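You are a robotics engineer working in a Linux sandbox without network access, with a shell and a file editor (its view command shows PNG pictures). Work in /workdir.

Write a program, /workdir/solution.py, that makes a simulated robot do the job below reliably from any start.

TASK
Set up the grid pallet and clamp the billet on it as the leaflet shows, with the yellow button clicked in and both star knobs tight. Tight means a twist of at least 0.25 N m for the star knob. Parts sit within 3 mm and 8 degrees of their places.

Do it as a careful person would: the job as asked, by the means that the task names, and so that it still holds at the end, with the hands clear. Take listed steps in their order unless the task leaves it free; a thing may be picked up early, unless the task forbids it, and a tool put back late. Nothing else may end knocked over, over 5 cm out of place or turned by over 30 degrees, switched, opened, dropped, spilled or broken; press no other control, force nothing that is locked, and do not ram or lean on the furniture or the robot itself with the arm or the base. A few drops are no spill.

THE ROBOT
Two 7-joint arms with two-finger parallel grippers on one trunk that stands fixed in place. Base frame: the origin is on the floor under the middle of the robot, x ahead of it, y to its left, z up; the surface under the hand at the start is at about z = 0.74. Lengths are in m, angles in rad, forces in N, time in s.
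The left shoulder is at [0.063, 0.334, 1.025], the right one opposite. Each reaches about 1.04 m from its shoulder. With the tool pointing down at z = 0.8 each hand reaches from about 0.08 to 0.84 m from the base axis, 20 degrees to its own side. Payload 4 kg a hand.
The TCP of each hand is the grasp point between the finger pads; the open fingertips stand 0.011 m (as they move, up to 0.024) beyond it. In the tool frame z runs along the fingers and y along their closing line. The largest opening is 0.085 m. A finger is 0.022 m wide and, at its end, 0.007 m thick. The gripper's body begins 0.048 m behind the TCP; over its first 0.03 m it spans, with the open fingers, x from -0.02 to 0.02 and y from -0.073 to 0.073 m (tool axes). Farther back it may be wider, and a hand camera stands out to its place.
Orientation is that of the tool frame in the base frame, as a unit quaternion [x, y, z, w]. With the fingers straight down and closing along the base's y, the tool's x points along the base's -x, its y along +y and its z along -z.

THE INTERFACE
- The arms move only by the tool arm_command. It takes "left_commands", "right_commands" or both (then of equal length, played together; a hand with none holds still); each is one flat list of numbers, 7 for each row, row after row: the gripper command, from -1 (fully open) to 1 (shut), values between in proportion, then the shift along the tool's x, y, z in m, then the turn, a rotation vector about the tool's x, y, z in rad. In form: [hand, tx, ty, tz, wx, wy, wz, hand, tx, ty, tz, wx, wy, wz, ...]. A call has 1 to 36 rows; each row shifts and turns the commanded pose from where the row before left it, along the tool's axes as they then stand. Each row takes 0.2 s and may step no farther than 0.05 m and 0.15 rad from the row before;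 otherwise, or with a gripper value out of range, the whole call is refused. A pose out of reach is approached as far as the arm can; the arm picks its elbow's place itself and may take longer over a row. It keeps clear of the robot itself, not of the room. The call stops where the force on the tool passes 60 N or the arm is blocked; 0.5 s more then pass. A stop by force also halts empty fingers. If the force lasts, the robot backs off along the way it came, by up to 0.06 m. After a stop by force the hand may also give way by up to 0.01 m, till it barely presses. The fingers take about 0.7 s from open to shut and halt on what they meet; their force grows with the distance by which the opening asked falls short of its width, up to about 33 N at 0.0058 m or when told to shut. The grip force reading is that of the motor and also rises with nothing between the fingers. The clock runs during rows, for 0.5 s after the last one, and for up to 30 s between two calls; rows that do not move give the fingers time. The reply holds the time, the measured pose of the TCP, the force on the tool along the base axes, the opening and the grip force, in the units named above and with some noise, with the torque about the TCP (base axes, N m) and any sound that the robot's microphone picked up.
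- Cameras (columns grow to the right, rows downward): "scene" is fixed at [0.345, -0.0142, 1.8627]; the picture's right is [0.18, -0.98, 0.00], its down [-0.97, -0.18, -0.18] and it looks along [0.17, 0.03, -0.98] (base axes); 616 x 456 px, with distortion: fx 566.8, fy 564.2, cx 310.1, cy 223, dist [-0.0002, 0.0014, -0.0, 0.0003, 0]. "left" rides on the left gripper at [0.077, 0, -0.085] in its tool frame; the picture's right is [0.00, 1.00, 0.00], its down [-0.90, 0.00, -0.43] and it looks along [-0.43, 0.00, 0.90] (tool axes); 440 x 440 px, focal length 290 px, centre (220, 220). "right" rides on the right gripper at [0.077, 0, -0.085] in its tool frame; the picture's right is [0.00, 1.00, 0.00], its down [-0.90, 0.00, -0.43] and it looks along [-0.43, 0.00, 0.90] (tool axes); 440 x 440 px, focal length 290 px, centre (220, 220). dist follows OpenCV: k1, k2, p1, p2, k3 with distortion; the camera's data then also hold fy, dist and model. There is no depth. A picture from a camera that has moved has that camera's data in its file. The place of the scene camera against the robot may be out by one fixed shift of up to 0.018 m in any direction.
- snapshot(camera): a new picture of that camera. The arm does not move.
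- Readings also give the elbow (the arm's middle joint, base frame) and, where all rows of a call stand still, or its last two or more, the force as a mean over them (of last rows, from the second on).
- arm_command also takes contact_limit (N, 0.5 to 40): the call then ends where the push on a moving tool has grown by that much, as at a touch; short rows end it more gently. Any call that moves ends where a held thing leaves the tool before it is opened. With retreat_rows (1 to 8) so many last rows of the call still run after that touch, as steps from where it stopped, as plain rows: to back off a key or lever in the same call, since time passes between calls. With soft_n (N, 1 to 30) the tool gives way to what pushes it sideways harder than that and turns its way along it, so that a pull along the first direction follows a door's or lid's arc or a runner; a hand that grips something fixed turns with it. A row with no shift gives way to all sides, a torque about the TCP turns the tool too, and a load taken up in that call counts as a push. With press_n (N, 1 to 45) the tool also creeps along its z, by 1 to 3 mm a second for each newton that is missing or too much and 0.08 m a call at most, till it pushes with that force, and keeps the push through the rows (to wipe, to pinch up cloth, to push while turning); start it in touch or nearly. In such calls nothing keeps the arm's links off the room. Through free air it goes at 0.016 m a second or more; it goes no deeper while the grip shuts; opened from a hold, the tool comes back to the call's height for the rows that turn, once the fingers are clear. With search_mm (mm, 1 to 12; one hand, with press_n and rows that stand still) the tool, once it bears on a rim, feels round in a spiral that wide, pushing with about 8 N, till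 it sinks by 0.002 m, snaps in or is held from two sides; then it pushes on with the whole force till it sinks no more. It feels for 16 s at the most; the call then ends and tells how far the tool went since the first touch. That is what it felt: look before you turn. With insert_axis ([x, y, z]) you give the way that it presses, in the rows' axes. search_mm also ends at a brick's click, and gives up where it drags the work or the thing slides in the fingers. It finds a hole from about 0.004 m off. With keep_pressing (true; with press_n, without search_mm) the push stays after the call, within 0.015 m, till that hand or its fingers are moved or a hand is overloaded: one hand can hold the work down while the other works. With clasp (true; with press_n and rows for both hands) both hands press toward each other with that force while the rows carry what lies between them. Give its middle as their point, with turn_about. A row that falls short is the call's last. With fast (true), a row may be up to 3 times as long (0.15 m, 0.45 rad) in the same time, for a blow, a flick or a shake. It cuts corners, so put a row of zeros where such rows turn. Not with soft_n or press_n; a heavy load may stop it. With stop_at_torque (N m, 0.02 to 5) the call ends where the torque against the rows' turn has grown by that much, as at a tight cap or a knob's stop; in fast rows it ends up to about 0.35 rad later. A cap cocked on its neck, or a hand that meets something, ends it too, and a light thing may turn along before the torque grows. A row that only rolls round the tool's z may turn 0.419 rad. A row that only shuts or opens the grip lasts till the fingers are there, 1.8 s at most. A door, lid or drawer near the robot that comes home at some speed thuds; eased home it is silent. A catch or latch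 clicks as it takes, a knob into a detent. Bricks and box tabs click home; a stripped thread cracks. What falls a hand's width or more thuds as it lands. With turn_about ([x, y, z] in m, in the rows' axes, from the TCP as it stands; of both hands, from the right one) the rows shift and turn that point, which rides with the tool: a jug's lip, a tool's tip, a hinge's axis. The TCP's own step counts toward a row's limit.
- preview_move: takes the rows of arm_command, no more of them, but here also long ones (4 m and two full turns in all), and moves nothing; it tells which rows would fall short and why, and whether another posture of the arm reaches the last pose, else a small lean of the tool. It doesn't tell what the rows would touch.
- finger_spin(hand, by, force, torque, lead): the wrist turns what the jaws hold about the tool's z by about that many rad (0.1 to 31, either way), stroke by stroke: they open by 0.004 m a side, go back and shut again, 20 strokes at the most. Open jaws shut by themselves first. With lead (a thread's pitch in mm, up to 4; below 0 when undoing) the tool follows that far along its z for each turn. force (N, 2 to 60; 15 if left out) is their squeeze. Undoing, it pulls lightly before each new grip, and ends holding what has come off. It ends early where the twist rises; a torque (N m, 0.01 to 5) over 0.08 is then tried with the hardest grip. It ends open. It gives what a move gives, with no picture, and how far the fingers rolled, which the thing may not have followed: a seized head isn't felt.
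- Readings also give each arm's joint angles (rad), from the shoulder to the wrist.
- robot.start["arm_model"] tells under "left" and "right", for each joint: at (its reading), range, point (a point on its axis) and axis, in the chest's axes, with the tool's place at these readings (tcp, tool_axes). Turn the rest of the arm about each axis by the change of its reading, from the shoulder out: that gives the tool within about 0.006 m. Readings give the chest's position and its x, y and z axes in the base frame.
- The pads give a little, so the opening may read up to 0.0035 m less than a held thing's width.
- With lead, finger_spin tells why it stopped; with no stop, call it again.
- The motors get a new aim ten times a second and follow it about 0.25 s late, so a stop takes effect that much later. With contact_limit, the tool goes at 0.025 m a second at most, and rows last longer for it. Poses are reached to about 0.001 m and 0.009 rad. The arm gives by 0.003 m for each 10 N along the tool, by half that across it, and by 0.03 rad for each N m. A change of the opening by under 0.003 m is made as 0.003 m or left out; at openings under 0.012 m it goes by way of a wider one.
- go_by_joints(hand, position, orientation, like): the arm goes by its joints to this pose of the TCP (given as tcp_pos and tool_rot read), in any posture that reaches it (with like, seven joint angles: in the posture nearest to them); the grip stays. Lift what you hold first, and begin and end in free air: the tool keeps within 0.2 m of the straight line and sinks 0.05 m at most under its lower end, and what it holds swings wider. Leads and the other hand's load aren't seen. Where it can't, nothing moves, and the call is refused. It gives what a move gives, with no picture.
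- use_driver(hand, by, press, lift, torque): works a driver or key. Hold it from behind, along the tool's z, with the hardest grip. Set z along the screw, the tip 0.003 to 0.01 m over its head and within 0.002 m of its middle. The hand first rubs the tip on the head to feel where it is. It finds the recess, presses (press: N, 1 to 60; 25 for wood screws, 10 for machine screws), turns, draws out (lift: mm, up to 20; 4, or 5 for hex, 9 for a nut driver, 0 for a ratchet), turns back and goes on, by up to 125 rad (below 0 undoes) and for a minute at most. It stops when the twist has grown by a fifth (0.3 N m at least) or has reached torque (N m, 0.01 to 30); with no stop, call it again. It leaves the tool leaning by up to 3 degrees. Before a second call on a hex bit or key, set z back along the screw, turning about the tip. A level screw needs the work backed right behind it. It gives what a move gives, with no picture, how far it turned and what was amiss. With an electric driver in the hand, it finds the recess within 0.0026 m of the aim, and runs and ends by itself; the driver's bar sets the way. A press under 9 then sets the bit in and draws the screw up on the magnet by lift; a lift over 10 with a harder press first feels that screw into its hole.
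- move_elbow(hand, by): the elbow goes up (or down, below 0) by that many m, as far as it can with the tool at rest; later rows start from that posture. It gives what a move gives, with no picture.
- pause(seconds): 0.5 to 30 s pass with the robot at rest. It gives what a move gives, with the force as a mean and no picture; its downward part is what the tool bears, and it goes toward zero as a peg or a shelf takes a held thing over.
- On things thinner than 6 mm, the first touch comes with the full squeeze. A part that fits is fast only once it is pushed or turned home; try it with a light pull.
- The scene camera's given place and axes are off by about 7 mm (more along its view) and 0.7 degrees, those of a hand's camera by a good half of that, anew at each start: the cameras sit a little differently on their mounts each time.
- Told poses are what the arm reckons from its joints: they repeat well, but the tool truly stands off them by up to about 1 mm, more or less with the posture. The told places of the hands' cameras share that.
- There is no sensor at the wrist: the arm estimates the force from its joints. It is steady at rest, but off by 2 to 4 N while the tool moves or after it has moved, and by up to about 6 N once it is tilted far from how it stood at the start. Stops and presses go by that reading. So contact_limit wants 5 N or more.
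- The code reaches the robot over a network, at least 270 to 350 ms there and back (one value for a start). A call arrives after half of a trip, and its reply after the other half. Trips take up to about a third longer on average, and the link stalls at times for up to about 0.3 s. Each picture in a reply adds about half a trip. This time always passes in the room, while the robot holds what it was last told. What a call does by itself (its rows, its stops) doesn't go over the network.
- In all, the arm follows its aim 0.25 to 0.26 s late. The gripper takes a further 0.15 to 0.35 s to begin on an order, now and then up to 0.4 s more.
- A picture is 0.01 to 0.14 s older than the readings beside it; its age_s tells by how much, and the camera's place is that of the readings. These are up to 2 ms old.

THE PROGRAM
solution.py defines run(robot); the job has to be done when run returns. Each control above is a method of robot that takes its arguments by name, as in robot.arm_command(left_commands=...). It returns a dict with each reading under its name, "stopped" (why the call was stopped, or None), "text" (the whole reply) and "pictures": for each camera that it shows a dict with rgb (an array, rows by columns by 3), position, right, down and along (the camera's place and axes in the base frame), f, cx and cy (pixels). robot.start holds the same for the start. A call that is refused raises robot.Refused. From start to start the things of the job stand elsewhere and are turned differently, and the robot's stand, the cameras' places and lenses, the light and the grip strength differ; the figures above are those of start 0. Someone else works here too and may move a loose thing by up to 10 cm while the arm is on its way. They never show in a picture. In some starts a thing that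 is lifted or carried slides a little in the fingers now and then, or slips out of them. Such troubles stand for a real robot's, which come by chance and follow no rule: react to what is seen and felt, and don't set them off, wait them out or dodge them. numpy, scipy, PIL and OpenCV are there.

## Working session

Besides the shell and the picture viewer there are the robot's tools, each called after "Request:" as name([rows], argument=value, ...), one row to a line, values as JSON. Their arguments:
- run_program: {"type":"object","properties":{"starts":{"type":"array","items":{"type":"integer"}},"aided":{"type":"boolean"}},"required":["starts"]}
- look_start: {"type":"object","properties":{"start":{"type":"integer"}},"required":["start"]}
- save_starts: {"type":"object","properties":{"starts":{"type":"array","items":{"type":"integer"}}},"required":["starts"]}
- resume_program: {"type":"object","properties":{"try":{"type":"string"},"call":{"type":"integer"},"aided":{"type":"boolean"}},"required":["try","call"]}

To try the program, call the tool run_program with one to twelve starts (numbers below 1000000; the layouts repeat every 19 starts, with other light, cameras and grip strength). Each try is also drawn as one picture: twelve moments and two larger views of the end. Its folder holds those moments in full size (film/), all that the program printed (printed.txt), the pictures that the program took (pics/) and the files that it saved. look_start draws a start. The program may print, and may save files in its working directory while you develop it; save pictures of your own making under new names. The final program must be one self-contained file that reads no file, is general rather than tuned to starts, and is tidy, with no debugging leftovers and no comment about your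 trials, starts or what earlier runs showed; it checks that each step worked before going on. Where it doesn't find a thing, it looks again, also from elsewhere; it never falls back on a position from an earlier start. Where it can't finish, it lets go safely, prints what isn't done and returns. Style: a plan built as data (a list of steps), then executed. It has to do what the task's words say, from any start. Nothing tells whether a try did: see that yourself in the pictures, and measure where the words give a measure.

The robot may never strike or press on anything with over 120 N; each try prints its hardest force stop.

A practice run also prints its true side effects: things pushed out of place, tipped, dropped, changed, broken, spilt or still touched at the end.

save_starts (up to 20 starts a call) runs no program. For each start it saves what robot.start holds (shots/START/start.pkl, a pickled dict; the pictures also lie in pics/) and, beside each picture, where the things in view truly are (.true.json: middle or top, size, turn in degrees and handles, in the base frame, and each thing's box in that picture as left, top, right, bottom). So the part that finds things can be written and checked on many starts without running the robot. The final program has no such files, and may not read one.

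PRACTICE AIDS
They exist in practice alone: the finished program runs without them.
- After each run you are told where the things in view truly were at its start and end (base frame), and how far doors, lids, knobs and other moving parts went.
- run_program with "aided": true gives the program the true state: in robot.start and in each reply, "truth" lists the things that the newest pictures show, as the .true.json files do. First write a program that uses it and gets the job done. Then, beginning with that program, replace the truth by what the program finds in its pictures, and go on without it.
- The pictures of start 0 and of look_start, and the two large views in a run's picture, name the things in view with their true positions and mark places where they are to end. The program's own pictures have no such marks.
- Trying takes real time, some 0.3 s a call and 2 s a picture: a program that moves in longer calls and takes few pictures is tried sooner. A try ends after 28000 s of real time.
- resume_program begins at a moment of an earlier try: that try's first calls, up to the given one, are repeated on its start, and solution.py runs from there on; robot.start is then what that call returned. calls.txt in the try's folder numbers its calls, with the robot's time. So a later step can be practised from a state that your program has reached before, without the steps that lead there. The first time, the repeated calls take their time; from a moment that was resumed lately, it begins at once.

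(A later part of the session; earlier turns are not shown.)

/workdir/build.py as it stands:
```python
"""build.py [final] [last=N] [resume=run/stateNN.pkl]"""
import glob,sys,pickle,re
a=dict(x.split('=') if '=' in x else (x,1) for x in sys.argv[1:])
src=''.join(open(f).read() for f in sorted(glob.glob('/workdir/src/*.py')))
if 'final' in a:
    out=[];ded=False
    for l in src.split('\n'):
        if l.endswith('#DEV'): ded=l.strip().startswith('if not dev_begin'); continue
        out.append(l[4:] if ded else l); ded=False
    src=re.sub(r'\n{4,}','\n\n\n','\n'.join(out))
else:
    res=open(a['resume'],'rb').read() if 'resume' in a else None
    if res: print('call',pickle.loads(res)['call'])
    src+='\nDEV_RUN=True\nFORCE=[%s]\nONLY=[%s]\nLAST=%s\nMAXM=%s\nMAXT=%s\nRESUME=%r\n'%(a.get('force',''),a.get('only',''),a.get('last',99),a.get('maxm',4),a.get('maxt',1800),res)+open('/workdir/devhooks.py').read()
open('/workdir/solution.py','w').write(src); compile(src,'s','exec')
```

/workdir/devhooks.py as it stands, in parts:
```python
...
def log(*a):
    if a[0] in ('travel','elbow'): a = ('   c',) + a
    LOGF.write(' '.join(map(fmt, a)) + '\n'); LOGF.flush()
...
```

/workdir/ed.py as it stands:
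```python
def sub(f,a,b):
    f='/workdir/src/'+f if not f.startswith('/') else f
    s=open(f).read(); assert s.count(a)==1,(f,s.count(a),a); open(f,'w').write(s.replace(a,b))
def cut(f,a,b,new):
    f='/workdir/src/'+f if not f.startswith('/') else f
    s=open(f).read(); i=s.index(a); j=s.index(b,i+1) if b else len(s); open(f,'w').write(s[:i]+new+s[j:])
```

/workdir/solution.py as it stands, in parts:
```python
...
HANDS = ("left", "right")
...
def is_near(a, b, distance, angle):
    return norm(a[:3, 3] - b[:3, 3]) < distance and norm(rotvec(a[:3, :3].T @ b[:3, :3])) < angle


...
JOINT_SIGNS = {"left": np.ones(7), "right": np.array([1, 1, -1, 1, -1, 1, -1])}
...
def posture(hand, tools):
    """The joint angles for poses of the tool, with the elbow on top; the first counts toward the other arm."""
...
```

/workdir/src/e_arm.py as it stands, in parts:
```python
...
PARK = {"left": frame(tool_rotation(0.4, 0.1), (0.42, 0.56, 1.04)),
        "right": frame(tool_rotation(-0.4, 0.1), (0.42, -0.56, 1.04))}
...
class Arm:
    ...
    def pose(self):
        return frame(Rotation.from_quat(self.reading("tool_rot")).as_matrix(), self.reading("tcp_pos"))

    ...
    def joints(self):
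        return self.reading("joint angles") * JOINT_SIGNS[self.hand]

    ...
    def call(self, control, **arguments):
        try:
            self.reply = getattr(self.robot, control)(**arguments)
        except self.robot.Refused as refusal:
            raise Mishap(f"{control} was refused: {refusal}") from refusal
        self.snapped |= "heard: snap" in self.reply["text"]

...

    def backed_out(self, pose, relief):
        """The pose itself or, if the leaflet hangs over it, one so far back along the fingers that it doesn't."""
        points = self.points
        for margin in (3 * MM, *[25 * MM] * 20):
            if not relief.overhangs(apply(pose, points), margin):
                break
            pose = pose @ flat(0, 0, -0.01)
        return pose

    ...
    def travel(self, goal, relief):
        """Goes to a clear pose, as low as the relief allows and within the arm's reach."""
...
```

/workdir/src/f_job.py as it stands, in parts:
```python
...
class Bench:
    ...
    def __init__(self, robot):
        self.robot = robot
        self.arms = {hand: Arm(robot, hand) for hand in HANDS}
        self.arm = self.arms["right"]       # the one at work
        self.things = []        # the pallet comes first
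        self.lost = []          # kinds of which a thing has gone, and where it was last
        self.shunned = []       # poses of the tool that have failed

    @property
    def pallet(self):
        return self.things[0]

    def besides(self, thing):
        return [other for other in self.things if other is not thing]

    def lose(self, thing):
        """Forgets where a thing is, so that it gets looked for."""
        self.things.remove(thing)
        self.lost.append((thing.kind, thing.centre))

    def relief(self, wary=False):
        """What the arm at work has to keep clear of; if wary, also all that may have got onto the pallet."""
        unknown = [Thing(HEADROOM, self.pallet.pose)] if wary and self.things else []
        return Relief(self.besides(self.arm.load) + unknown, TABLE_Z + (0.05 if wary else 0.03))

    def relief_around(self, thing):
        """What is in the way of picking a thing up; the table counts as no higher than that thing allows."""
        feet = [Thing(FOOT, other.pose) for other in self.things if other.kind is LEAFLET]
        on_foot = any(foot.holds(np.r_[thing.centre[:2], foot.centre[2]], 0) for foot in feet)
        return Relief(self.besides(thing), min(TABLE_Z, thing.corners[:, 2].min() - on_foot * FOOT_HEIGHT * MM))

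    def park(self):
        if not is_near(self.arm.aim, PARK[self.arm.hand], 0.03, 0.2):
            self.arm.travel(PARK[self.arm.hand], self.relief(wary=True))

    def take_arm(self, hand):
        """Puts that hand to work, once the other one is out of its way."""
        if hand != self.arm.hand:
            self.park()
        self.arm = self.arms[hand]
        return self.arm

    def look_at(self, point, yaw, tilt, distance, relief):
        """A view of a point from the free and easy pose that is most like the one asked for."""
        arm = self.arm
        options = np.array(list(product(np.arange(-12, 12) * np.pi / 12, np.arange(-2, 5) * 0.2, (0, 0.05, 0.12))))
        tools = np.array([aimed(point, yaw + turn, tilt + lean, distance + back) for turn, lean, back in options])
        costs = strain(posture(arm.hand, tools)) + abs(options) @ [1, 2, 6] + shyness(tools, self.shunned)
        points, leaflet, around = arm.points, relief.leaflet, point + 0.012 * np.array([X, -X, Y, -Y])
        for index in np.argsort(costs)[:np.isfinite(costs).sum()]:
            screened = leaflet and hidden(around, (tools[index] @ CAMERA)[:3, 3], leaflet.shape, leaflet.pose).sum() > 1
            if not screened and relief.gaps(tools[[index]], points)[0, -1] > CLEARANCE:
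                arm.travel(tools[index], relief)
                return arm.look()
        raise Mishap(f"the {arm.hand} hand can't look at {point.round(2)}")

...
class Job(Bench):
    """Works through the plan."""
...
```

Request:
resume_program(try="025_start79", call=58)

```text
start 79: the program ran to its end; ended at 181 s after 2 calls; force stops 0; side effects: none; picture: runs/026_start79/film.png
truly, at the start (base frame, m): grid pallet middle [0.5, -0.064, 0.788], turned 151.0 degrees; rest pad middle [0.76, 0.148, 0.754], turned 64.0 degrees; rest pad middle [0.336, 0.371, 0.751], turned 63.0 degrees; rest pad middle [0.251, 0.306, 0.751], turned 55.0 degrees; rest pad middle [0.346, 0.324, 0.751], turned -164.0 degrees; stop pin middle [0.626, -0.403, 0.76], turned -38.0 degrees; stop pin middle [0.511, -0.234, 0.76], turned 75.0 degrees; stop pin middle [0.355, -0.292, 0.76], turned 19.0 degrees; heel post middle [0.357, 0.221, 0.764], turned -94.0 degrees; heel post middle [0.381, 0.137, 0.764], turned -112.0 degrees; aluminium billet middle [0.29, -0.035, 0.752], turned 116.0 degrees; side jaw middle [0.362, -0.527, 0.755], turned -164.0 degrees; strap clamp middle [0.754, 0.212, 0.747], turned -5.0 degrees; thick washer middle [0.605, 0.172, 0.744], turned -73.0 degrees; strap clamp middle [0.595, 0.338, 0.747], turned 65.0 degrees; thick washer middle [0.378, 0.382, 0.744], turned 172.0 degrees
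truly, at the end (base frame, m): grid pallet middle [0.5, -0.064, 0.788], turned 151.0 degrees; rest pad middle [0.76, 0.148, 0.754], turned 64.0 degrees; rest pad middle [0.336, 0.371, 0.751], turned 63.0 degrees; rest pad middle [0.251, 0.306, 0.751], turned 55.0 degrees; rest pad middle [0.346, 0.324, 0.751], turned -164.0 degrees; stop pin middle [0.626, -0.403, 0.76], turned -38.0 degrees; stop pin middle [0.511, -0.234, 0.76], turned 75.0 degrees; stop pin middle [0.355, -0.292, 0.76], turned 19.0 degrees; heel post middle [0.357, 0.221, 0.764], turned -94.0 degrees; heel post middle [0.381, 0.137, 0.764], turned -112.0 degrees; aluminium billet middle [0.29, -0.035, 0.752], turned 116.0 degrees; side jaw middle [0.362, -0.527, 0.755], turned -164.0 degrees; strap clamp middle [0.754, 0.212, 0.747], turned -5.0 degrees; thick washer middle [0.605, 0.172, 0.744], turned -73.0 degrees; strap clamp middle [0.595, 0.338, 0.747], turned 65.0 degrees; thick washer middle [0.378, 0.382, 0.744], turned 172.0 degrees
[ 1.7   -0.984 -1.204  1.662 -1.004  1.747  0.799] [[ 0.915849   -0.39020554  0.09465864  0.4195    ]
 [-0.3886065  -0.92071804 -0.03554246 -0.5587    ]
 [ 0.10102278 -0.00423343 -0.99487511  1.0373    ]
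 [ 0.          0.          0.          1.        ]]
[-0.58158662  0.22715009  0.          1.62423619 -0.01940648  1.19190458
  0.18787817]
time_s: 180.6
left_tcp_pos: [0.4204, 0.5599, 1.0399]
left_tool_rot: [0.979, 0.197, 0.048, -0.009]
left_force: [1.2, -0.1, -0.5]
left_ft_torque: [-0.11, 0.14, -0.15]
left_width: 0.0852
left_gripper_force: 0.1
left_joint angles: [-0.644, 0.232, -0.073, 1.618, -0.002, 1.196, 0.176]
left_elbow: [0.1341, 0.3919, 1.4341]
right_tcp_pos: [0.42, -0.5598, 1.0402]
right_tool_rot: [0.979, -0.198, 0.049, 0.009]
right_force: [0.3, 0.5, 1.5]
right_ft_torque: [-0.06, 0.05, 0.06]
right_width: 0.0852
right_gripper_force: 0.1
right_joint angles: [-0.576, 0.227, 0.014, 1.623, -0.026, 1.194, 0.197]
right_elbow: [0.137, -0.386, 1.4349]
chest position: [-0.0001, -0.0, 1.0248]
chest axes: [[1.0, 0.0, 0.0], [0.0, 1.0, 0.0], [0.0, 0.0, 1.0]]
[-0.576  0.227 -0.014  1.623  0.026  1.194 -0.197] [[ 0.91680057 -0.38851666  0.09236627  0.42      ]
 [-0.38675288 -0.92143998 -0.0370213  -0.5598    ]
 [ 0.09949336 -0.00178177 -0.99503663  1.0402    ]
 [ 0.          0.          0.          1.        ]]
```

```bash
cd /workdir; export OMP_NUM_THREADS=1 OPENBLAS_NUM_THREADS=1; python3 - <<'E'
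from ed import *
f='e_arm.py'
sub(f,'''    def backed_out(self''','''    @property
    def is_twisted(self):
        """Whether the shoulder has swung over backward, from where straightening doesn't bring it back."""
        return self.joints[1] < -0.6 or abs(self.joints[2]) > 1.9

    def untwist(self, goal):
        """Goes by the joints to a pose in free air, and into the usual posture."""
        self.call("go_by_joints", hand=self.hand, position=goal[:3, 3].tolist(),
                  orientation=Rotation.from_matrix(goal[:3, :3]).as_quat().tolist(),
                  like=(posture(self.hand, goal) * JOINT_SIGNS[self.hand]).tolist())
        self.aim = self.pose
        log("untwisted", self.joints)  #DEV

    def backed_out(self''')
f='f_job.py'
cut(f,'    def park(self):','    def look_at(','''    def park(self):
        arm, aside = self.arm, PARK[self.arm.hand]
        try:
            if not is_near(arm.aim, aside, 0.03, 0.2):
                arm.travel(aside, self.relief(wary=True))
        finally:
            if arm.is_twisted and arm.pose[2, 3] > aside[2, 3] - 0.08:
                arm.untwist(aside)

    def take_arm(self, hand):
        """Puts that hand to work, once the other one is out of its way."""
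        if hand != self.arm.hand or self.arm.is_twisted:
            self.park()
        self.arm = self.arms[hand]
        return self.arm

''')
E
python3 build.py final && python3 lint.py; awk 'length>120' solution.py; cat >> solution.py <<'E'


def run(robot):
    robot.start = robot.pause(seconds=0.5); robot.start['pictures'] = {h: dict(position=(0, 0, 0)) for h in HANDS}
    job = Job(robot)
    print(job.arm.joints, job.arm.is_twisted)
    try:
        job.take_arm("right")
    except Mishap as m:
        print(m)
    print(job.arm.joints, job.arm.is_twisted, job.arm.pose[:3, 3])
E
```

```text
unused top {'run'}
unused member Paint sides
unused member Job click
unused member Job tighten
unused member Job inspect
stored only set()
```

Request:
resume_program(try="025_start79", call=48)

```text
start 79: the program ran to its end; ended at 163 s after 4 calls; force stops 0; side effects: none; picture: runs/027_start79/film.png
truly, at the start (base frame, m): grid pallet middle [0.5, -0.064, 0.788], turned 151.0 degrees; rest pad middle [0.76, 0.148, 0.754], turned 64.0 degrees; rest pad middle [0.336, 0.371, 0.751], turned 63.0 degrees; rest pad middle [0.251, 0.306, 0.751], turned 55.0 degrees; rest pad middle [0.346, 0.324, 0.751], turned -164.0 degrees; stop pin middle [0.626, -0.403, 0.76], turned -38.0 degrees; stop pin middle [0.511, -0.234, 0.76], turned 75.0 degrees; stop pin middle [0.355, -0.292, 0.76], turned 19.0 degrees; heel post middle [0.357, 0.221, 0.764], turned -94.0 degrees; heel post middle [0.381, 0.137, 0.764], turned -112.0 degrees; aluminium billet middle [0.29, -0.035, 0.752], turned 116.0 degrees; side jaw middle [0.362, -0.527, 0.755], turned -164.0 degrees; strap clamp middle [0.754, 0.212, 0.747], turned -5.0 degrees; thick washer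 middle [0.605, 0.172, 0.744], turned -73.0 degrees; strap clamp middle [0.595, 0.338, 0.747], turned 65.0 degrees; thick washer middle [0.378, 0.382, 0.744], turned 172.0 degrees
truly, at the end (base frame, m): grid pallet middle [0.5, -0.064, 0.788], turned 151.0 degrees; rest pad middle [0.76, 0.148, 0.754], turned 64.0 degrees; rest pad middle [0.336, 0.371, 0.751], turned 63.0 degrees; rest pad middle [0.251, 0.306, 0.751], turned 55.0 degrees; rest pad middle [0.346, 0.324, 0.751], turned -164.0 degrees; stop pin middle [0.626, -0.403, 0.76], turned -38.0 degrees; stop pin middle [0.511, -0.234, 0.76], turned 75.0 degrees; stop pin middle [0.355, -0.292, 0.76], turned 19.0 degrees; heel post middle [0.357, 0.221, 0.764], turned -94.0 degrees; heel post middle [0.381, 0.137, 0.764], turned -112.0 degrees; aluminium billet middle [0.29, -0.035, 0.752], turned 116.0 degrees; side jaw middle [0.362, -0.527, 0.755], turned -164.0 degrees; strap clamp middle [0.754, 0.212, 0.747], turned -5.0 degrees; thick washer middle [0.605, 0.172, 0.744], turned -73.0 degrees; strap clamp middle [0.595, 0.338, 0.747], turned 65.0 degrees; thick washer middle [0.378, 0.382, 0.744], turned 172.0 degrees
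[ 0.37   0.586 -2.447  1.271  0.543  1.881 -0.098] True
[-0.541  0.223 -0.049  1.628  0.026  1.189 -0.195] False [ 0.4202 -0.56    1.0399]
```

```bash
cd /workdir; export OMP_NUM_THREADS=1; python3 build.py maxm=7 maxt=5400
```

```text
(no output)
```

Request:
run_program(starts=[117,136,57,46,58,40,55,56])

```text
start 117: the program ran to its end; ended at 1506 s after 523 calls; force stops 0; side effects: none; picture: runs/028_start117/film.png
truly, at the start (base frame, m): grid pallet middle [0.5, -0.064, 0.788], turned 151.0 degrees; rest pad middle [0.76, 0.147, 0.754], turned 64.0 degrees; rest pad middle [0.336, 0.371, 0.751], turned 63.0 degrees; rest pad middle [0.251, 0.306, 0.751], turned 55.0 degrees; rest pad middle [0.346, 0.324, 0.751], turned -164.0 degrees; stop pin middle [0.626, -0.403, 0.76], turned -38.0 degrees; stop pin middle [0.511, -0.234, 0.76], turned 75.0 degrees; stop pin middle [0.355, -0.292, 0.76], turned 18.0 degrees; heel post middle [0.357, 0.221, 0.764], turned -94.0 degrees; heel post middle [0.381, 0.137, 0.764], turned -112.0 degrees; aluminium billet middle [0.29, -0.035, 0.752], turned 116.0 degrees; strap clamp middle [0.754, 0.212, 0.747], turned -5.0 degrees; thick washer middle [0.605, 0.172, 0.744], turned -73.0 degrees; strap clamp middle [0.595, 0.338, 0.747], turned 65.0 degrees; thick washer middle [0.378, 0.382, 0.744], turned 172.0 degrees; star knob middle [0.289, -0.271, 0.751], turned 136.0 degrees
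truly, at the end (base frame, m): grid pallet middle [0.5, -0.064, 0.788], turned 151.0 degrees; stop pin middle [0.567, -0.069, 0.775], turned 72.0 degrees; stop pin middle [0.51, -0.106, 0.775], turned 95.0 degrees; stop pin middle [0.458, -0.077, 0.775], turned -159.0 degrees; heel post middle [0.42, -0.022, 0.777], turned 45.0 degrees; heel post middle [0.578, -0.109, 0.777], turned -178.0 degrees; aluminium billet middle [0.504, -0.06, 0.789], turned 151.0 degrees; side jaw middle [0.525, -0.018, 0.773], turned 151.0 degrees; strap clamp middle [0.443, -0.035, 0.808], turned 151.0 degrees; strap clamp middle [0.556, -0.098, 0.808], turned -29.0 degrees; star knob middle [0.447, -0.036, 0.835], turned 180.0 degrees; star knob middle [0.552, -0.095, 0.835], turned 47.0 degrees; data button middle [0.391, -0.074, 0.767], turned -121.0 degrees; jaw holder middle [0.37, -0.414, 0.751], turned -65.0 degrees; pin holder middle [0.52, -0.35, 0.751], turned -90.0 degrees; parts holder middle [0.5, 0.88, 0.753], turned -90.0 degrees

start 136: the program ran to its end; ended at 1482 s after 516 calls; force stops 0; side effects: none; picture: runs/028_start136/film.png
truly, at the start (base frame, m): grid pallet middle [0.5, -0.064, 0.788], turned 151.0 degrees; rest pad middle [0.336, 0.371, 0.751], turned 63.0 degrees; rest pad middle [0.251, 0.306, 0.751], turned 55.0 degrees; rest pad middle [0.346, 0.324, 0.751], turned -164.0 degrees; stop pin middle [0.626, -0.403, 0.76], turned -38.0 degrees; stop pin middle [0.511, -0.234, 0.76], turned 75.0 degrees; stop pin middle [0.355, -0.292, 0.76], turned 19.0 degrees; heel post middle [0.357, 0.221, 0.764], turned -94.0 degrees; heel post middle [0.381, 0.137, 0.764], turned -112.0 degrees; aluminium billet middle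 [0.29, -0.035, 0.752], turned 116.0 degrees; side jaw middle [0.362, -0.527, 0.755], turned -164.0 degrees; strap clamp middle [0.754, 0.212, 0.747], turned -5.0 degrees; thick washer middle [0.605, 0.172, 0.744], turned -73.0 degrees; strap clamp middle [0.595, 0.338, 0.747], turned 65.0 degrees; thick washer middle [0.378, 0.382, 0.744], turned 172.0 degrees; star knob middle [0.289, -0.271, 0.751], turned 136.0 degrees
truly, at the end (base frame, m): grid pallet middle [0.5, -0.064, 0.788], turned 151.0 degrees; stop pin middle [0.511, -0.106, 0.775], turned 83.0 degrees; stop pin middle [0.567, -0.068, 0.775], turned 107.0 degrees; stop pin middle [0.459, -0.077, 0.775], turned -158.0 degrees; heel post middle [0.421, -0.021, 0.777], turned 7.0 degrees; heel post middle [0.578, -0.109, 0.777], turned 148.0 degrees; aluminium billet middle [0.504, -0.059, 0.789], turned -29.0 degrees; side jaw middle [0.526, -0.018, 0.773], turned 151.0 degrees; strap clamp middle [0.443, -0.033, 0.808], turned 150.0 degrees; strap clamp middle [0.556, -0.097, 0.808], turned -29.0 degrees; star knob middle [0.447, -0.036, 0.835], turned 59.0 degrees; star knob middle [0.552, -0.094, 0.835], turned -54.0 degrees; data button middle [0.391, -0.074, 0.767], turned -10.0 degrees; jaw holder middle [0.37, -0.413, 0.751], turned -65.0 degrees; pin holder middle [0.52, -0.35, 0.751], turned -90.0 degrees
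mount the billet on the pads: the billet isn't where it was

start 57: the program ran to its end; ended at 1595 s after 536 calls; force stops 0; side effects: none; picture: runs/028_start57/film.png
truly, at the start (base frame, m): grid pallet middle [0.57, 0.009, 0.788], turned -105.0 degrees; rest pad middle [0.444, 0.309, 0.751], turned -152.0 degrees; rest pad middle [0.385, 0.203, 0.751], turned 70.0 degrees; rest pad middle [0.391, 0.249, 0.751], turned -21.0 degrees; rest pad middle [0.393, 0.394, 0.751], turned 76.0 degrees; stop pin middle [0.581, -0.217, 0.76], turned 178.0 degrees; stop pin middle [0.719, -0.412, 0.76], turned 161.0 degrees; stop pin middle [0.582, -0.419, 0.76], turned -60.0 degrees; heel post middle [0.463, 0.148, 0.749], turned 9.0 degrees; heel post middle [0.46, 0.418, 0.764], turned -143.0 degrees; aluminium billet middle [0.403, -0.045, 0.752], turned -93.0 degrees; side jaw middle [0.363, -0.151, 0.755], turned 7.0 degrees; strap clamp middle [0.661, 0.434, 0.747], turned 143.0 degrees; thick washer middle [0.381, 0.06, 0.744], turned 60.0 degrees; strap clamp middle [0.567, 0.435, 0.747], turned -175.0 degrees; thick washer middle [0.46, 0.182, 0.744], turned 54.0 degrees
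truly, at the end (base frame, m): grid pallet middle [0.57, 0.009, 0.788], turned -105.0 degrees; rest pad middle [0.55, 0.046, 0.765], turned 111.0 degrees; stop pin middle [0.557, 0.075, 0.775], turned -19.0 degrees; stop pin middle [0.608, 0.03, 0.775], turned 117.0 degrees; stop pin middle [0.593, -0.029, 0.775], turned -63.0 degrees; heel post middle [0.548, -0.078, 0.777], turned 102.0 degrees; heel post middle [0.594, 0.095, 0.778], turned -130.0 degrees; aluminium billet middle [0.565, 0.011, 0.789], turned -104.0 degrees; side jaw middle [0.519, 0.022, 0.773], turned -105.0 degrees; strap clamp middle [0.587, 0.07, 0.808], turned 75.0 degrees; thick washer middle [0.555, -0.05, 0.819], turned -50.0 degrees; strap clamp middle [0.554, -0.052, 0.808], turned -104.0 degrees; thick washer middle [0.586, 0.066, 0.819], turned -22.0 degrees; star knob middle [0.586, 0.066, 0.835], turned 25.0 degrees; star knob middle [0.556, -0.05, 0.835], turned 164.0 degrees; data button middle [0.606, -0.094, 0.767], turned 53.0 degrees
mount the rest pad on E3: the rest pad isn't where it was
mount the rest pad on E2: the rest pad lies otherwise than it seemed

start 46: the program ran to its end; ended at 1437 s after 500 calls; force stops 0; side effects: none; picture: runs/028_start46/film.png
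truly, at the start (base frame, m): grid pallet middle [0.576, 0.021, 0.788], turned -93.0 degrees; rest pad middle [0.338, 0.091, 0.751], turned -17.0 degrees; rest pad middle [0.352, 0.329, 0.751], turned -130.0 degrees; rest pad middle [0.692, 0.339, 0.751], turned 28.0 degrees; rest pad middle [0.534, 0.436, 0.751], turned -168.0 degrees; stop pin middle [0.339, -0.2, 0.76], turned 151.0 degrees; stop pin middle [0.39, -0.206, 0.76], turned 174.0 degrees; stop pin middle [0.42, -0.355, 0.76], turned 58.0 degrees; heel post middle [0.654, 0.422, 0.764], turned 48.0 degrees; heel post middle [0.524, 0.212, 0.764], turned 63.0 degrees; aluminium billet middle [0.406, 0.214, 0.752], turned 12.0 degrees; side jaw middle [0.411, -0.073, 0.755], turned -13.0 degrees; strap clamp middle [0.481, 0.327, 0.747], turned -46.0 degrees; thick washer middle [0.398, 0.143, 0.744], turned -160.0 degrees; strap clamp middle [0.46, 0.466, 0.747], turned 22.0 degrees; thick washer middle [0.838, 0.263, 0.744], turned 105.0 degrees
truly, at the end (base frame, m): grid pallet middle [0.576, 0.021, 0.788], turned -93.0 degrees; stop pin middle [0.607, -0.01, 0.775], turned -104.0 degrees; stop pin middle [0.551, 0.083, 0.775], turned -49.0 degrees; stop pin middle [0.608, 0.05, 0.775], turned 148.0 degrees; heel post middle [0.574, -0.069, 0.777], turned -47.0 degrees; heel post middle [0.581, 0.111, 0.778], turned 126.0 degrees; aluminium billet middle [0.569, 0.023, 0.789], turned 87.0 degrees; side jaw middle [0.524, 0.024, 0.773], turned -93.0 degrees; strap clamp middle [0.575, -0.044, 0.808], turned -93.0 degrees; thick washer middle [0.579, 0.081, 0.819], turned -65.0 degrees; strap clamp middle [0.581, 0.085, 0.808], turned 87.0 degrees; thick washer middle [0.575, -0.038, 0.819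], turned 73.0 degrees; star knob middle [0.575, -0.039, 0.835], turned -57.0 degrees; star knob middle [0.58, 0.081, 0.835], turned 156.0 degrees; data button middle [0.634, -0.072, 0.767], turned -73.0 degrees; control desk middle [0.46, -0.82, 0.779], turned -96.0 degrees

start 58: the program ran to its end; ended at 1594 s after 563 calls; force stops 0; side effects: none; picture: runs/028_start58/film.png
truly, at the start (base frame, m): grid pallet middle [0.501, -0.069, 0.788], turned -90.0 degrees; rest pad middle [0.443, 0.26, 0.751], turned -37.0 degrees; rest pad middle [0.653, 0.031, 0.751], turned -68.0 degrees; rest pad middle [0.316, 0.142, 0.76], turned -56.0 degrees; rest pad middle [0.649, -0.075, 0.751], turned 167.0 degrees; stop pin middle [0.413, -0.247, 0.76], turned -63.0 degrees; stop pin middle [0.522, -0.26, 0.76], turned -161.0 degrees; stop pin middle [0.671, -0.383, 0.76], turned 1.0 degrees; heel post middle [0.356, 0.145, 0.764], turned -54.0 degrees; heel post middle [0.411, 0.175, 0.764], turned -59.0 degrees; aluminium billet middle [0.339, 0.032, 0.752], turned -99.0 degrees; side jaw middle [0.454, -0.407, 0.755], turned 92.0 degrees; strap clamp middle [0.65, 0.322, 0.747], turned -42.0 degrees; thick washer middle [0.309, 0.146, 0.744], turned -161.0 degrees; strap clamp middle [0.458, 0.107, 0.747], turned 179.0 degrees; thick washer middle [0.364, 0.204, 0.744], turned 46.0 degrees
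truly, at the end (base frame, m): grid pallet middle [0.5, -0.069, 0.788], turned -90.0 degrees; stop pin middle [0.532, -0.099, 0.775], turned -59.0 degrees; stop pin middle [0.471, -0.008, 0.775], turned 143.0 degrees; stop pin middle [0.531, -0.038, 0.775], turned 11.0 degrees; heel post middle [0.502, -0.158, 0.777], turned -171.0 degrees; heel post middle [0.501, 0.021, 0.777], turned -21.0 degrees; aluminium billet middle [0.494, -0.068, 0.789], turned -90.0 degrees; side jaw middle [0.448, -0.069, 0.773], turned -90.0 degrees; strap clamp middle [0.502, -0.133, 0.808], turned -90.0 degrees; strap clamp middle [0.503, -0.005, 0.808], turned 90.0 degrees; star knob middle [0.502, -0.128, 0.835], turned 1.0 degrees; star knob middle [0.502, -0.009, 0.835], turned -9.0 degrees; data button middle [0.562, -0.158, 0.767], turned 61.0 degrees; jaw holder middle [0.38, -0.38, 0.751], turned -90.0 degrees; pin holder middle [0.57, -0.35, 0.751], turned -90.0 degrees
mount the rest pad on E2: the rest pad lies otherwise than it seemed
mount the washer on F3: the washer slipped out of the fingers

start 40: the program ran to its end; ended at 1580 s after 545 calls; force stops 0; side effects: none; picture: runs/028_start40/film.png
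truly, at the start (base frame, m): grid pallet middle [0.569, -0.073, 0.788], turned -92.0 degrees; rest pad middle [0.435, 0.15, 0.751], turned -173.0 degrees; rest pad middle [0.484, 0.243, 0.751], turned 73.0 degrees; rest pad middle [0.34, 0.082, 0.751], turned -16.0 degrees; rest pad middle [0.402, 0.014, 0.751], turned 65.0 degrees; stop pin middle [0.351, -0.256, 0.76], turned -126.0 degrees; stop pin middle [0.689, -0.292, 0.76], turned -16.0 degrees; stop pin middle [0.6, -0.229, 0.76], turned 38.0 degrees; heel post middle [0.485, 0.297, 0.764], turned 37.0 degrees; heel post middle [0.339, 0.039, 0.764], turned -36.0 degrees; aluminium billet middle [0.397, -0.109, 0.752], turned -159.0 degrees; strap clamp middle [0.515, 0.113, 0.747], turned 120.0 degrees; thick washer middle [0.739, 0.208, 0.744], turned -58.0 degrees; strap clamp middle [0.811, 0.153, 0.747], turned 53.0 degrees; thick washer middle [0.543, 0.384, 0.744], turned -60.0 degrees; star knob middle [0.706, -0.056, 0.751], turned -69.0 degrees
truly, at the end (base frame, m): grid pallet middle [0.569, -0.073, 0.788], turned -92.0 degrees; stop pin middle [0.599, -0.104, 0.775], turned 53.0 degrees; stop pin middle [0.602, -0.045, 0.775], turned -41.0 degrees; stop pin middle [0.542, -0.012, 0.775], turned 26.0 degrees; heel post middle [0.573, 0.017, 0.777], turned 167.0 degrees; heel post middle [0.566, -0.163, 0.777], turned 101.0 degrees; aluminium billet middle [0.564, -0.073, 0.789], turned 88.0 degrees; side jaw middle [0.517, -0.071, 0.773], turned -92.0 degrees; strap clamp middle [0.567, -0.137, 0.808], turned -93.0 degrees; thick washer middle [0.568, -0.133, 0.819], turned -89.0 degrees; strap clamp middle [0.573, -0.01, 0.808], turned 88.0 degrees; thick washer middle [0.573, -0.013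, 0.819], turned -133.0 degrees; star knob middle [0.568, -0.133, 0.835], turned 119.0 degrees; star knob middle [0.572, -0.013, 0.835], turned -124.0 degrees; data button middle [0.627, -0.165, 0.767], turned -67.0 degrees; jaw holder middle [0.43, -0.38, 0.751], turned -90.0 degrees
mount the rest pad on E3: the rest pad isn't where it was
mount the strap clamp on F3: the strap clamp lies otherwise than it seemed

start 55: the program ran to its end; ended at 1453 s after 505 calls; force stops 0; side effects: none; picture: runs/028_start55/film.png
truly, at the start (base frame, m): grid pallet middle [0.671, -0.09, 0.788], turned 74.0 degrees; rest pad middle [0.763, 0.31, 0.751], turned 172.0 degrees; rest pad middle [0.761, 0.069, 0.751], turned 73.0 degrees; rest pad middle [0.395, 0.08, 0.751], turned -88.0 degrees; rest pad middle [0.517, 0.197, 0.751], turned 53.0 degrees; stop pin middle [0.747, -0.38, 0.76], turned 45.0 degrees; stop pin middle [0.584, -0.439, 0.76], turned -169.0 degrees; stop pin middle [0.734, -0.262, 0.76], turned 61.0 degrees; heel post middle [0.558, 0.335, 0.764], turned -76.0 degrees; heel post middle [0.755, 0.223, 0.764], turned 26.0 degrees; aluminium billet middle [0.496, -0.136, 0.752], turned 71.0 degrees; side jaw middle [0.477, -0.345, 0.755], turned 129.0 degrees; strap clamp middle [0.475, 0.07, 0.747], turned -37.0 degrees; thick washer middle [0.629, 0.353, 0.744], turned -82.0 degrees; strap clamp middle [0.494, 0.301, 0.747], turned 106.0 degrees; thick washer middle [0.813, 0.143, 0.744], turned 168.0 degrees
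truly, at the end (base frame, m): grid pallet middle [0.671, -0.09, 0.788], turned 74.0 degrees; stop pin middle [0.649, -0.051, 0.775], turned 39.0 degrees; stop pin middle [0.681, -0.155, 0.775], turned -135.0 degrees; stop pin middle [0.632, -0.109, 0.775], turned 19.0 degrees; heel post middle [0.644, -0.176, 0.777], turned -45.0 degrees; heel post middle [0.695, -0.003, 0.777], turned -49.0 degrees; aluminium billet middle [0.677, -0.09, 0.789], turned 74.0 degrees; side jaw middle [0.721, -0.104, 0.773], turned 74.0 degrees; strap clamp middle [0.65, -0.15, 0.808], turned -107.0 degrees; thick washer middle [0.687, -0.032, 0.819], turned -118.0 degrees; strap clamp middle [0.687, -0.028, 0.808], turned 73.0 degrees; thick washer middle [0.653, -0.148, 0.819], turned 151.0 degrees; star knob middle [0.686, -0.032, 0.835], turned 110.0 degrees; star knob middle [0.652, -0.147, 0.835], turned -18.0 degrees; data button middle [0.637, 0.014, 0.767], turned 62.0 degrees; jaw holder middle [0.566, -0.314, 0.751], turned -99.0 degrees
mount the rest pad on C2: the rest pad doesn't go in

start 56: the program ran to its end; ended at 1474 s after 518 calls; force stops 0; side effects: none; picture: runs/028_start56/film.png
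truly, at the start (base frame, m): grid pallet middle [0.628, -0.03, 0.788], turned -90.0 degrees; rest pad middle [0.671, 0.128, 0.751], turned -112.0 degrees; rest pad middle [0.759, 0.256, 0.751], turned -71.0 degrees; rest pad middle [0.488, 0.293, 0.751], turned 117.0 degrees; rest pad middle [0.401, 0.11, 0.751], turned 148.0 degrees; stop pin middle [0.759, 0.055, 0.76], turned 74.0 degrees; stop pin middle [0.689, -0.182, 0.76], turned 141.0 degrees; stop pin middle [0.736, -0.343, 0.76], turned 134.0 degrees; heel post middle [0.508, 0.152, 0.764], turned 38.0 degrees; heel post middle [0.567, 0.289, 0.764], turned -178.0 degrees; aluminium billet middle [0.464, -0.102, 0.752], turned 120.0 degrees; side jaw middle [0.549, -0.308, 0.755], turned 117.0 degrees; strap clamp middle [0.767, 0.35, 0.747], turned -168.0 degrees; thick washer middle [0.431, 0.026, 0.744], turned -151.0 degrees; strap clamp middle [0.542, 0.286, 0.747], turned 118.0 degrees; thick washer middle [0.469, 0.218, 0.744], turned 81.0 degrees
truly, at the end (base frame, m): grid pallet middle [0.628, -0.03, 0.788], turned -90.0 degrees; rest pad middle [0.6, 0.0, 0.765], turned 178.0 degrees; stop pin middle [0.66, -0.06, 0.775], turned 120.0 degrees; stop pin middle [0.66, 0.0, 0.775], turned 138.0 degrees; stop pin middle [0.6, 0.03, 0.775], turned 139.0 degrees; heel post middle [0.63, -0.12, 0.777], turned 148.0 degrees; heel post middle [0.629, 0.06, 0.777], turned -106.0 degrees; aluminium billet middle [0.623, -0.03, 0.789], turned 90.0 degrees; side jaw middle [0.576, -0.03, 0.773], turned -90.0 degrees; strap clamp middle [0.63, -0.095, 0.808], turned -90.0 degrees; thick washer middle [0.63, 0.031, 0.819], turned -113.0 degrees; strap clamp middle [0.631, 0.033, 0.808], turned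 89.0 degrees; thick washer middle [0.63, -0.091, 0.819], turned 120.0 degrees; star knob middle [0.63, -0.09, 0.835], turned -118.0 degrees; star knob middle [0.63, 0.03, 0.835], turned -57.0 degrees; data button middle [0.69, -0.12, 0.767], turned -162.0 degrees
mount the side jaw on C1 and E1: the side jaw slipped out of the fingers
```

```bash
cd /workdir; for r in runs/028_*; do echo "$r: $(grep -c 'heard: snap' $r/log.txt) snaps; $(grep '^click' $r/log.txt | tr '\n' ' ') ; $(grep -E "'spin'" $r/log.txt | grep -E 'stopped' | sed -E 's/.*rolled: ([0-9.]+).*stopped: (.*)/\1 \2/; s/the twist at the wrist rose to the torque asked for/T/' | tr '\n' ';' | cut -c1-200) $(grep END $r/log.txt)"; done; grep -h "closer\|untwist" runs/028_*/log.txt; grep -hE "heard" runs/028_*/log.txt | sed -E 's/.*(heard[^|]*).*/\1/' | sort | uniq -c
```

```text
runs/028_start117: 1 snaps; click [ 0.28  -0.255 -0.422] [True, False]  ; 10.263 T;0.175 T;11.135 T;0.017 T; END real 2681
runs/028_start136: 1 snaps; click [ 0.36  -0.037  0.172] [True, False]  ; 12.095 T;0.035 T;12.043 T;0.017 T; END real 2608
runs/028_start40: 1 snaps; click [-0.054  0.    -4.041] [False, True]  ; 11.449 T;0.017 T;11.572 T;0.017 T; END real 2637
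runs/028_start46: 1 snaps; click [ 0.404 -0.824 -0.043] [True, False]  ; 10.088 T;0.035 T;9.983 it turns too hard, or the strokes slip, at about 0.43 N m;0.367 T; END real 2490
runs/028_start55: 1 snaps; click [ 0.002 -0.507 -4.065] [False, True]  ; 11.449 T;0.035 T;12.287 T;0.017 T; END real 2548
runs/028_start56: 1 snaps; click [0.332 0.218 0.077] [False, True]  ; 8.727 it turns too hard, or the strokes slip, at about 0.33 N m;0.297 T;10.088 T;0.017 T; END real 2524
runs/028_start57: 1 snaps; click [ 0.526  0.855 -0.355] [False, True]  ; 10.088 T;0.017 T;9.983 T;0.017 T; END real 2766
runs/028_start58: 1 snaps; click [ 0.378  0.35  -0.264] [False, True]  ; 10.996 T;0.017 T;11.868 T;0.017 T; END real 2665
closer button [ 0.724 -0.19   0.755] lacking 0 [15, 16, 17]
closer button [ 0.626 -0.182  0.755] lacking 0 [15, 16, 17]
closer washer [0.316 0.136 0.749] lacking 1 [15, 16, 17]
closer washer [0.622 0.182 0.749] lacking 1 [18, 19, 20]
closer washer [ 0.468 -0.37   0.749] lacking 1 [21, 22, 23]
      8 heard: snap 
```

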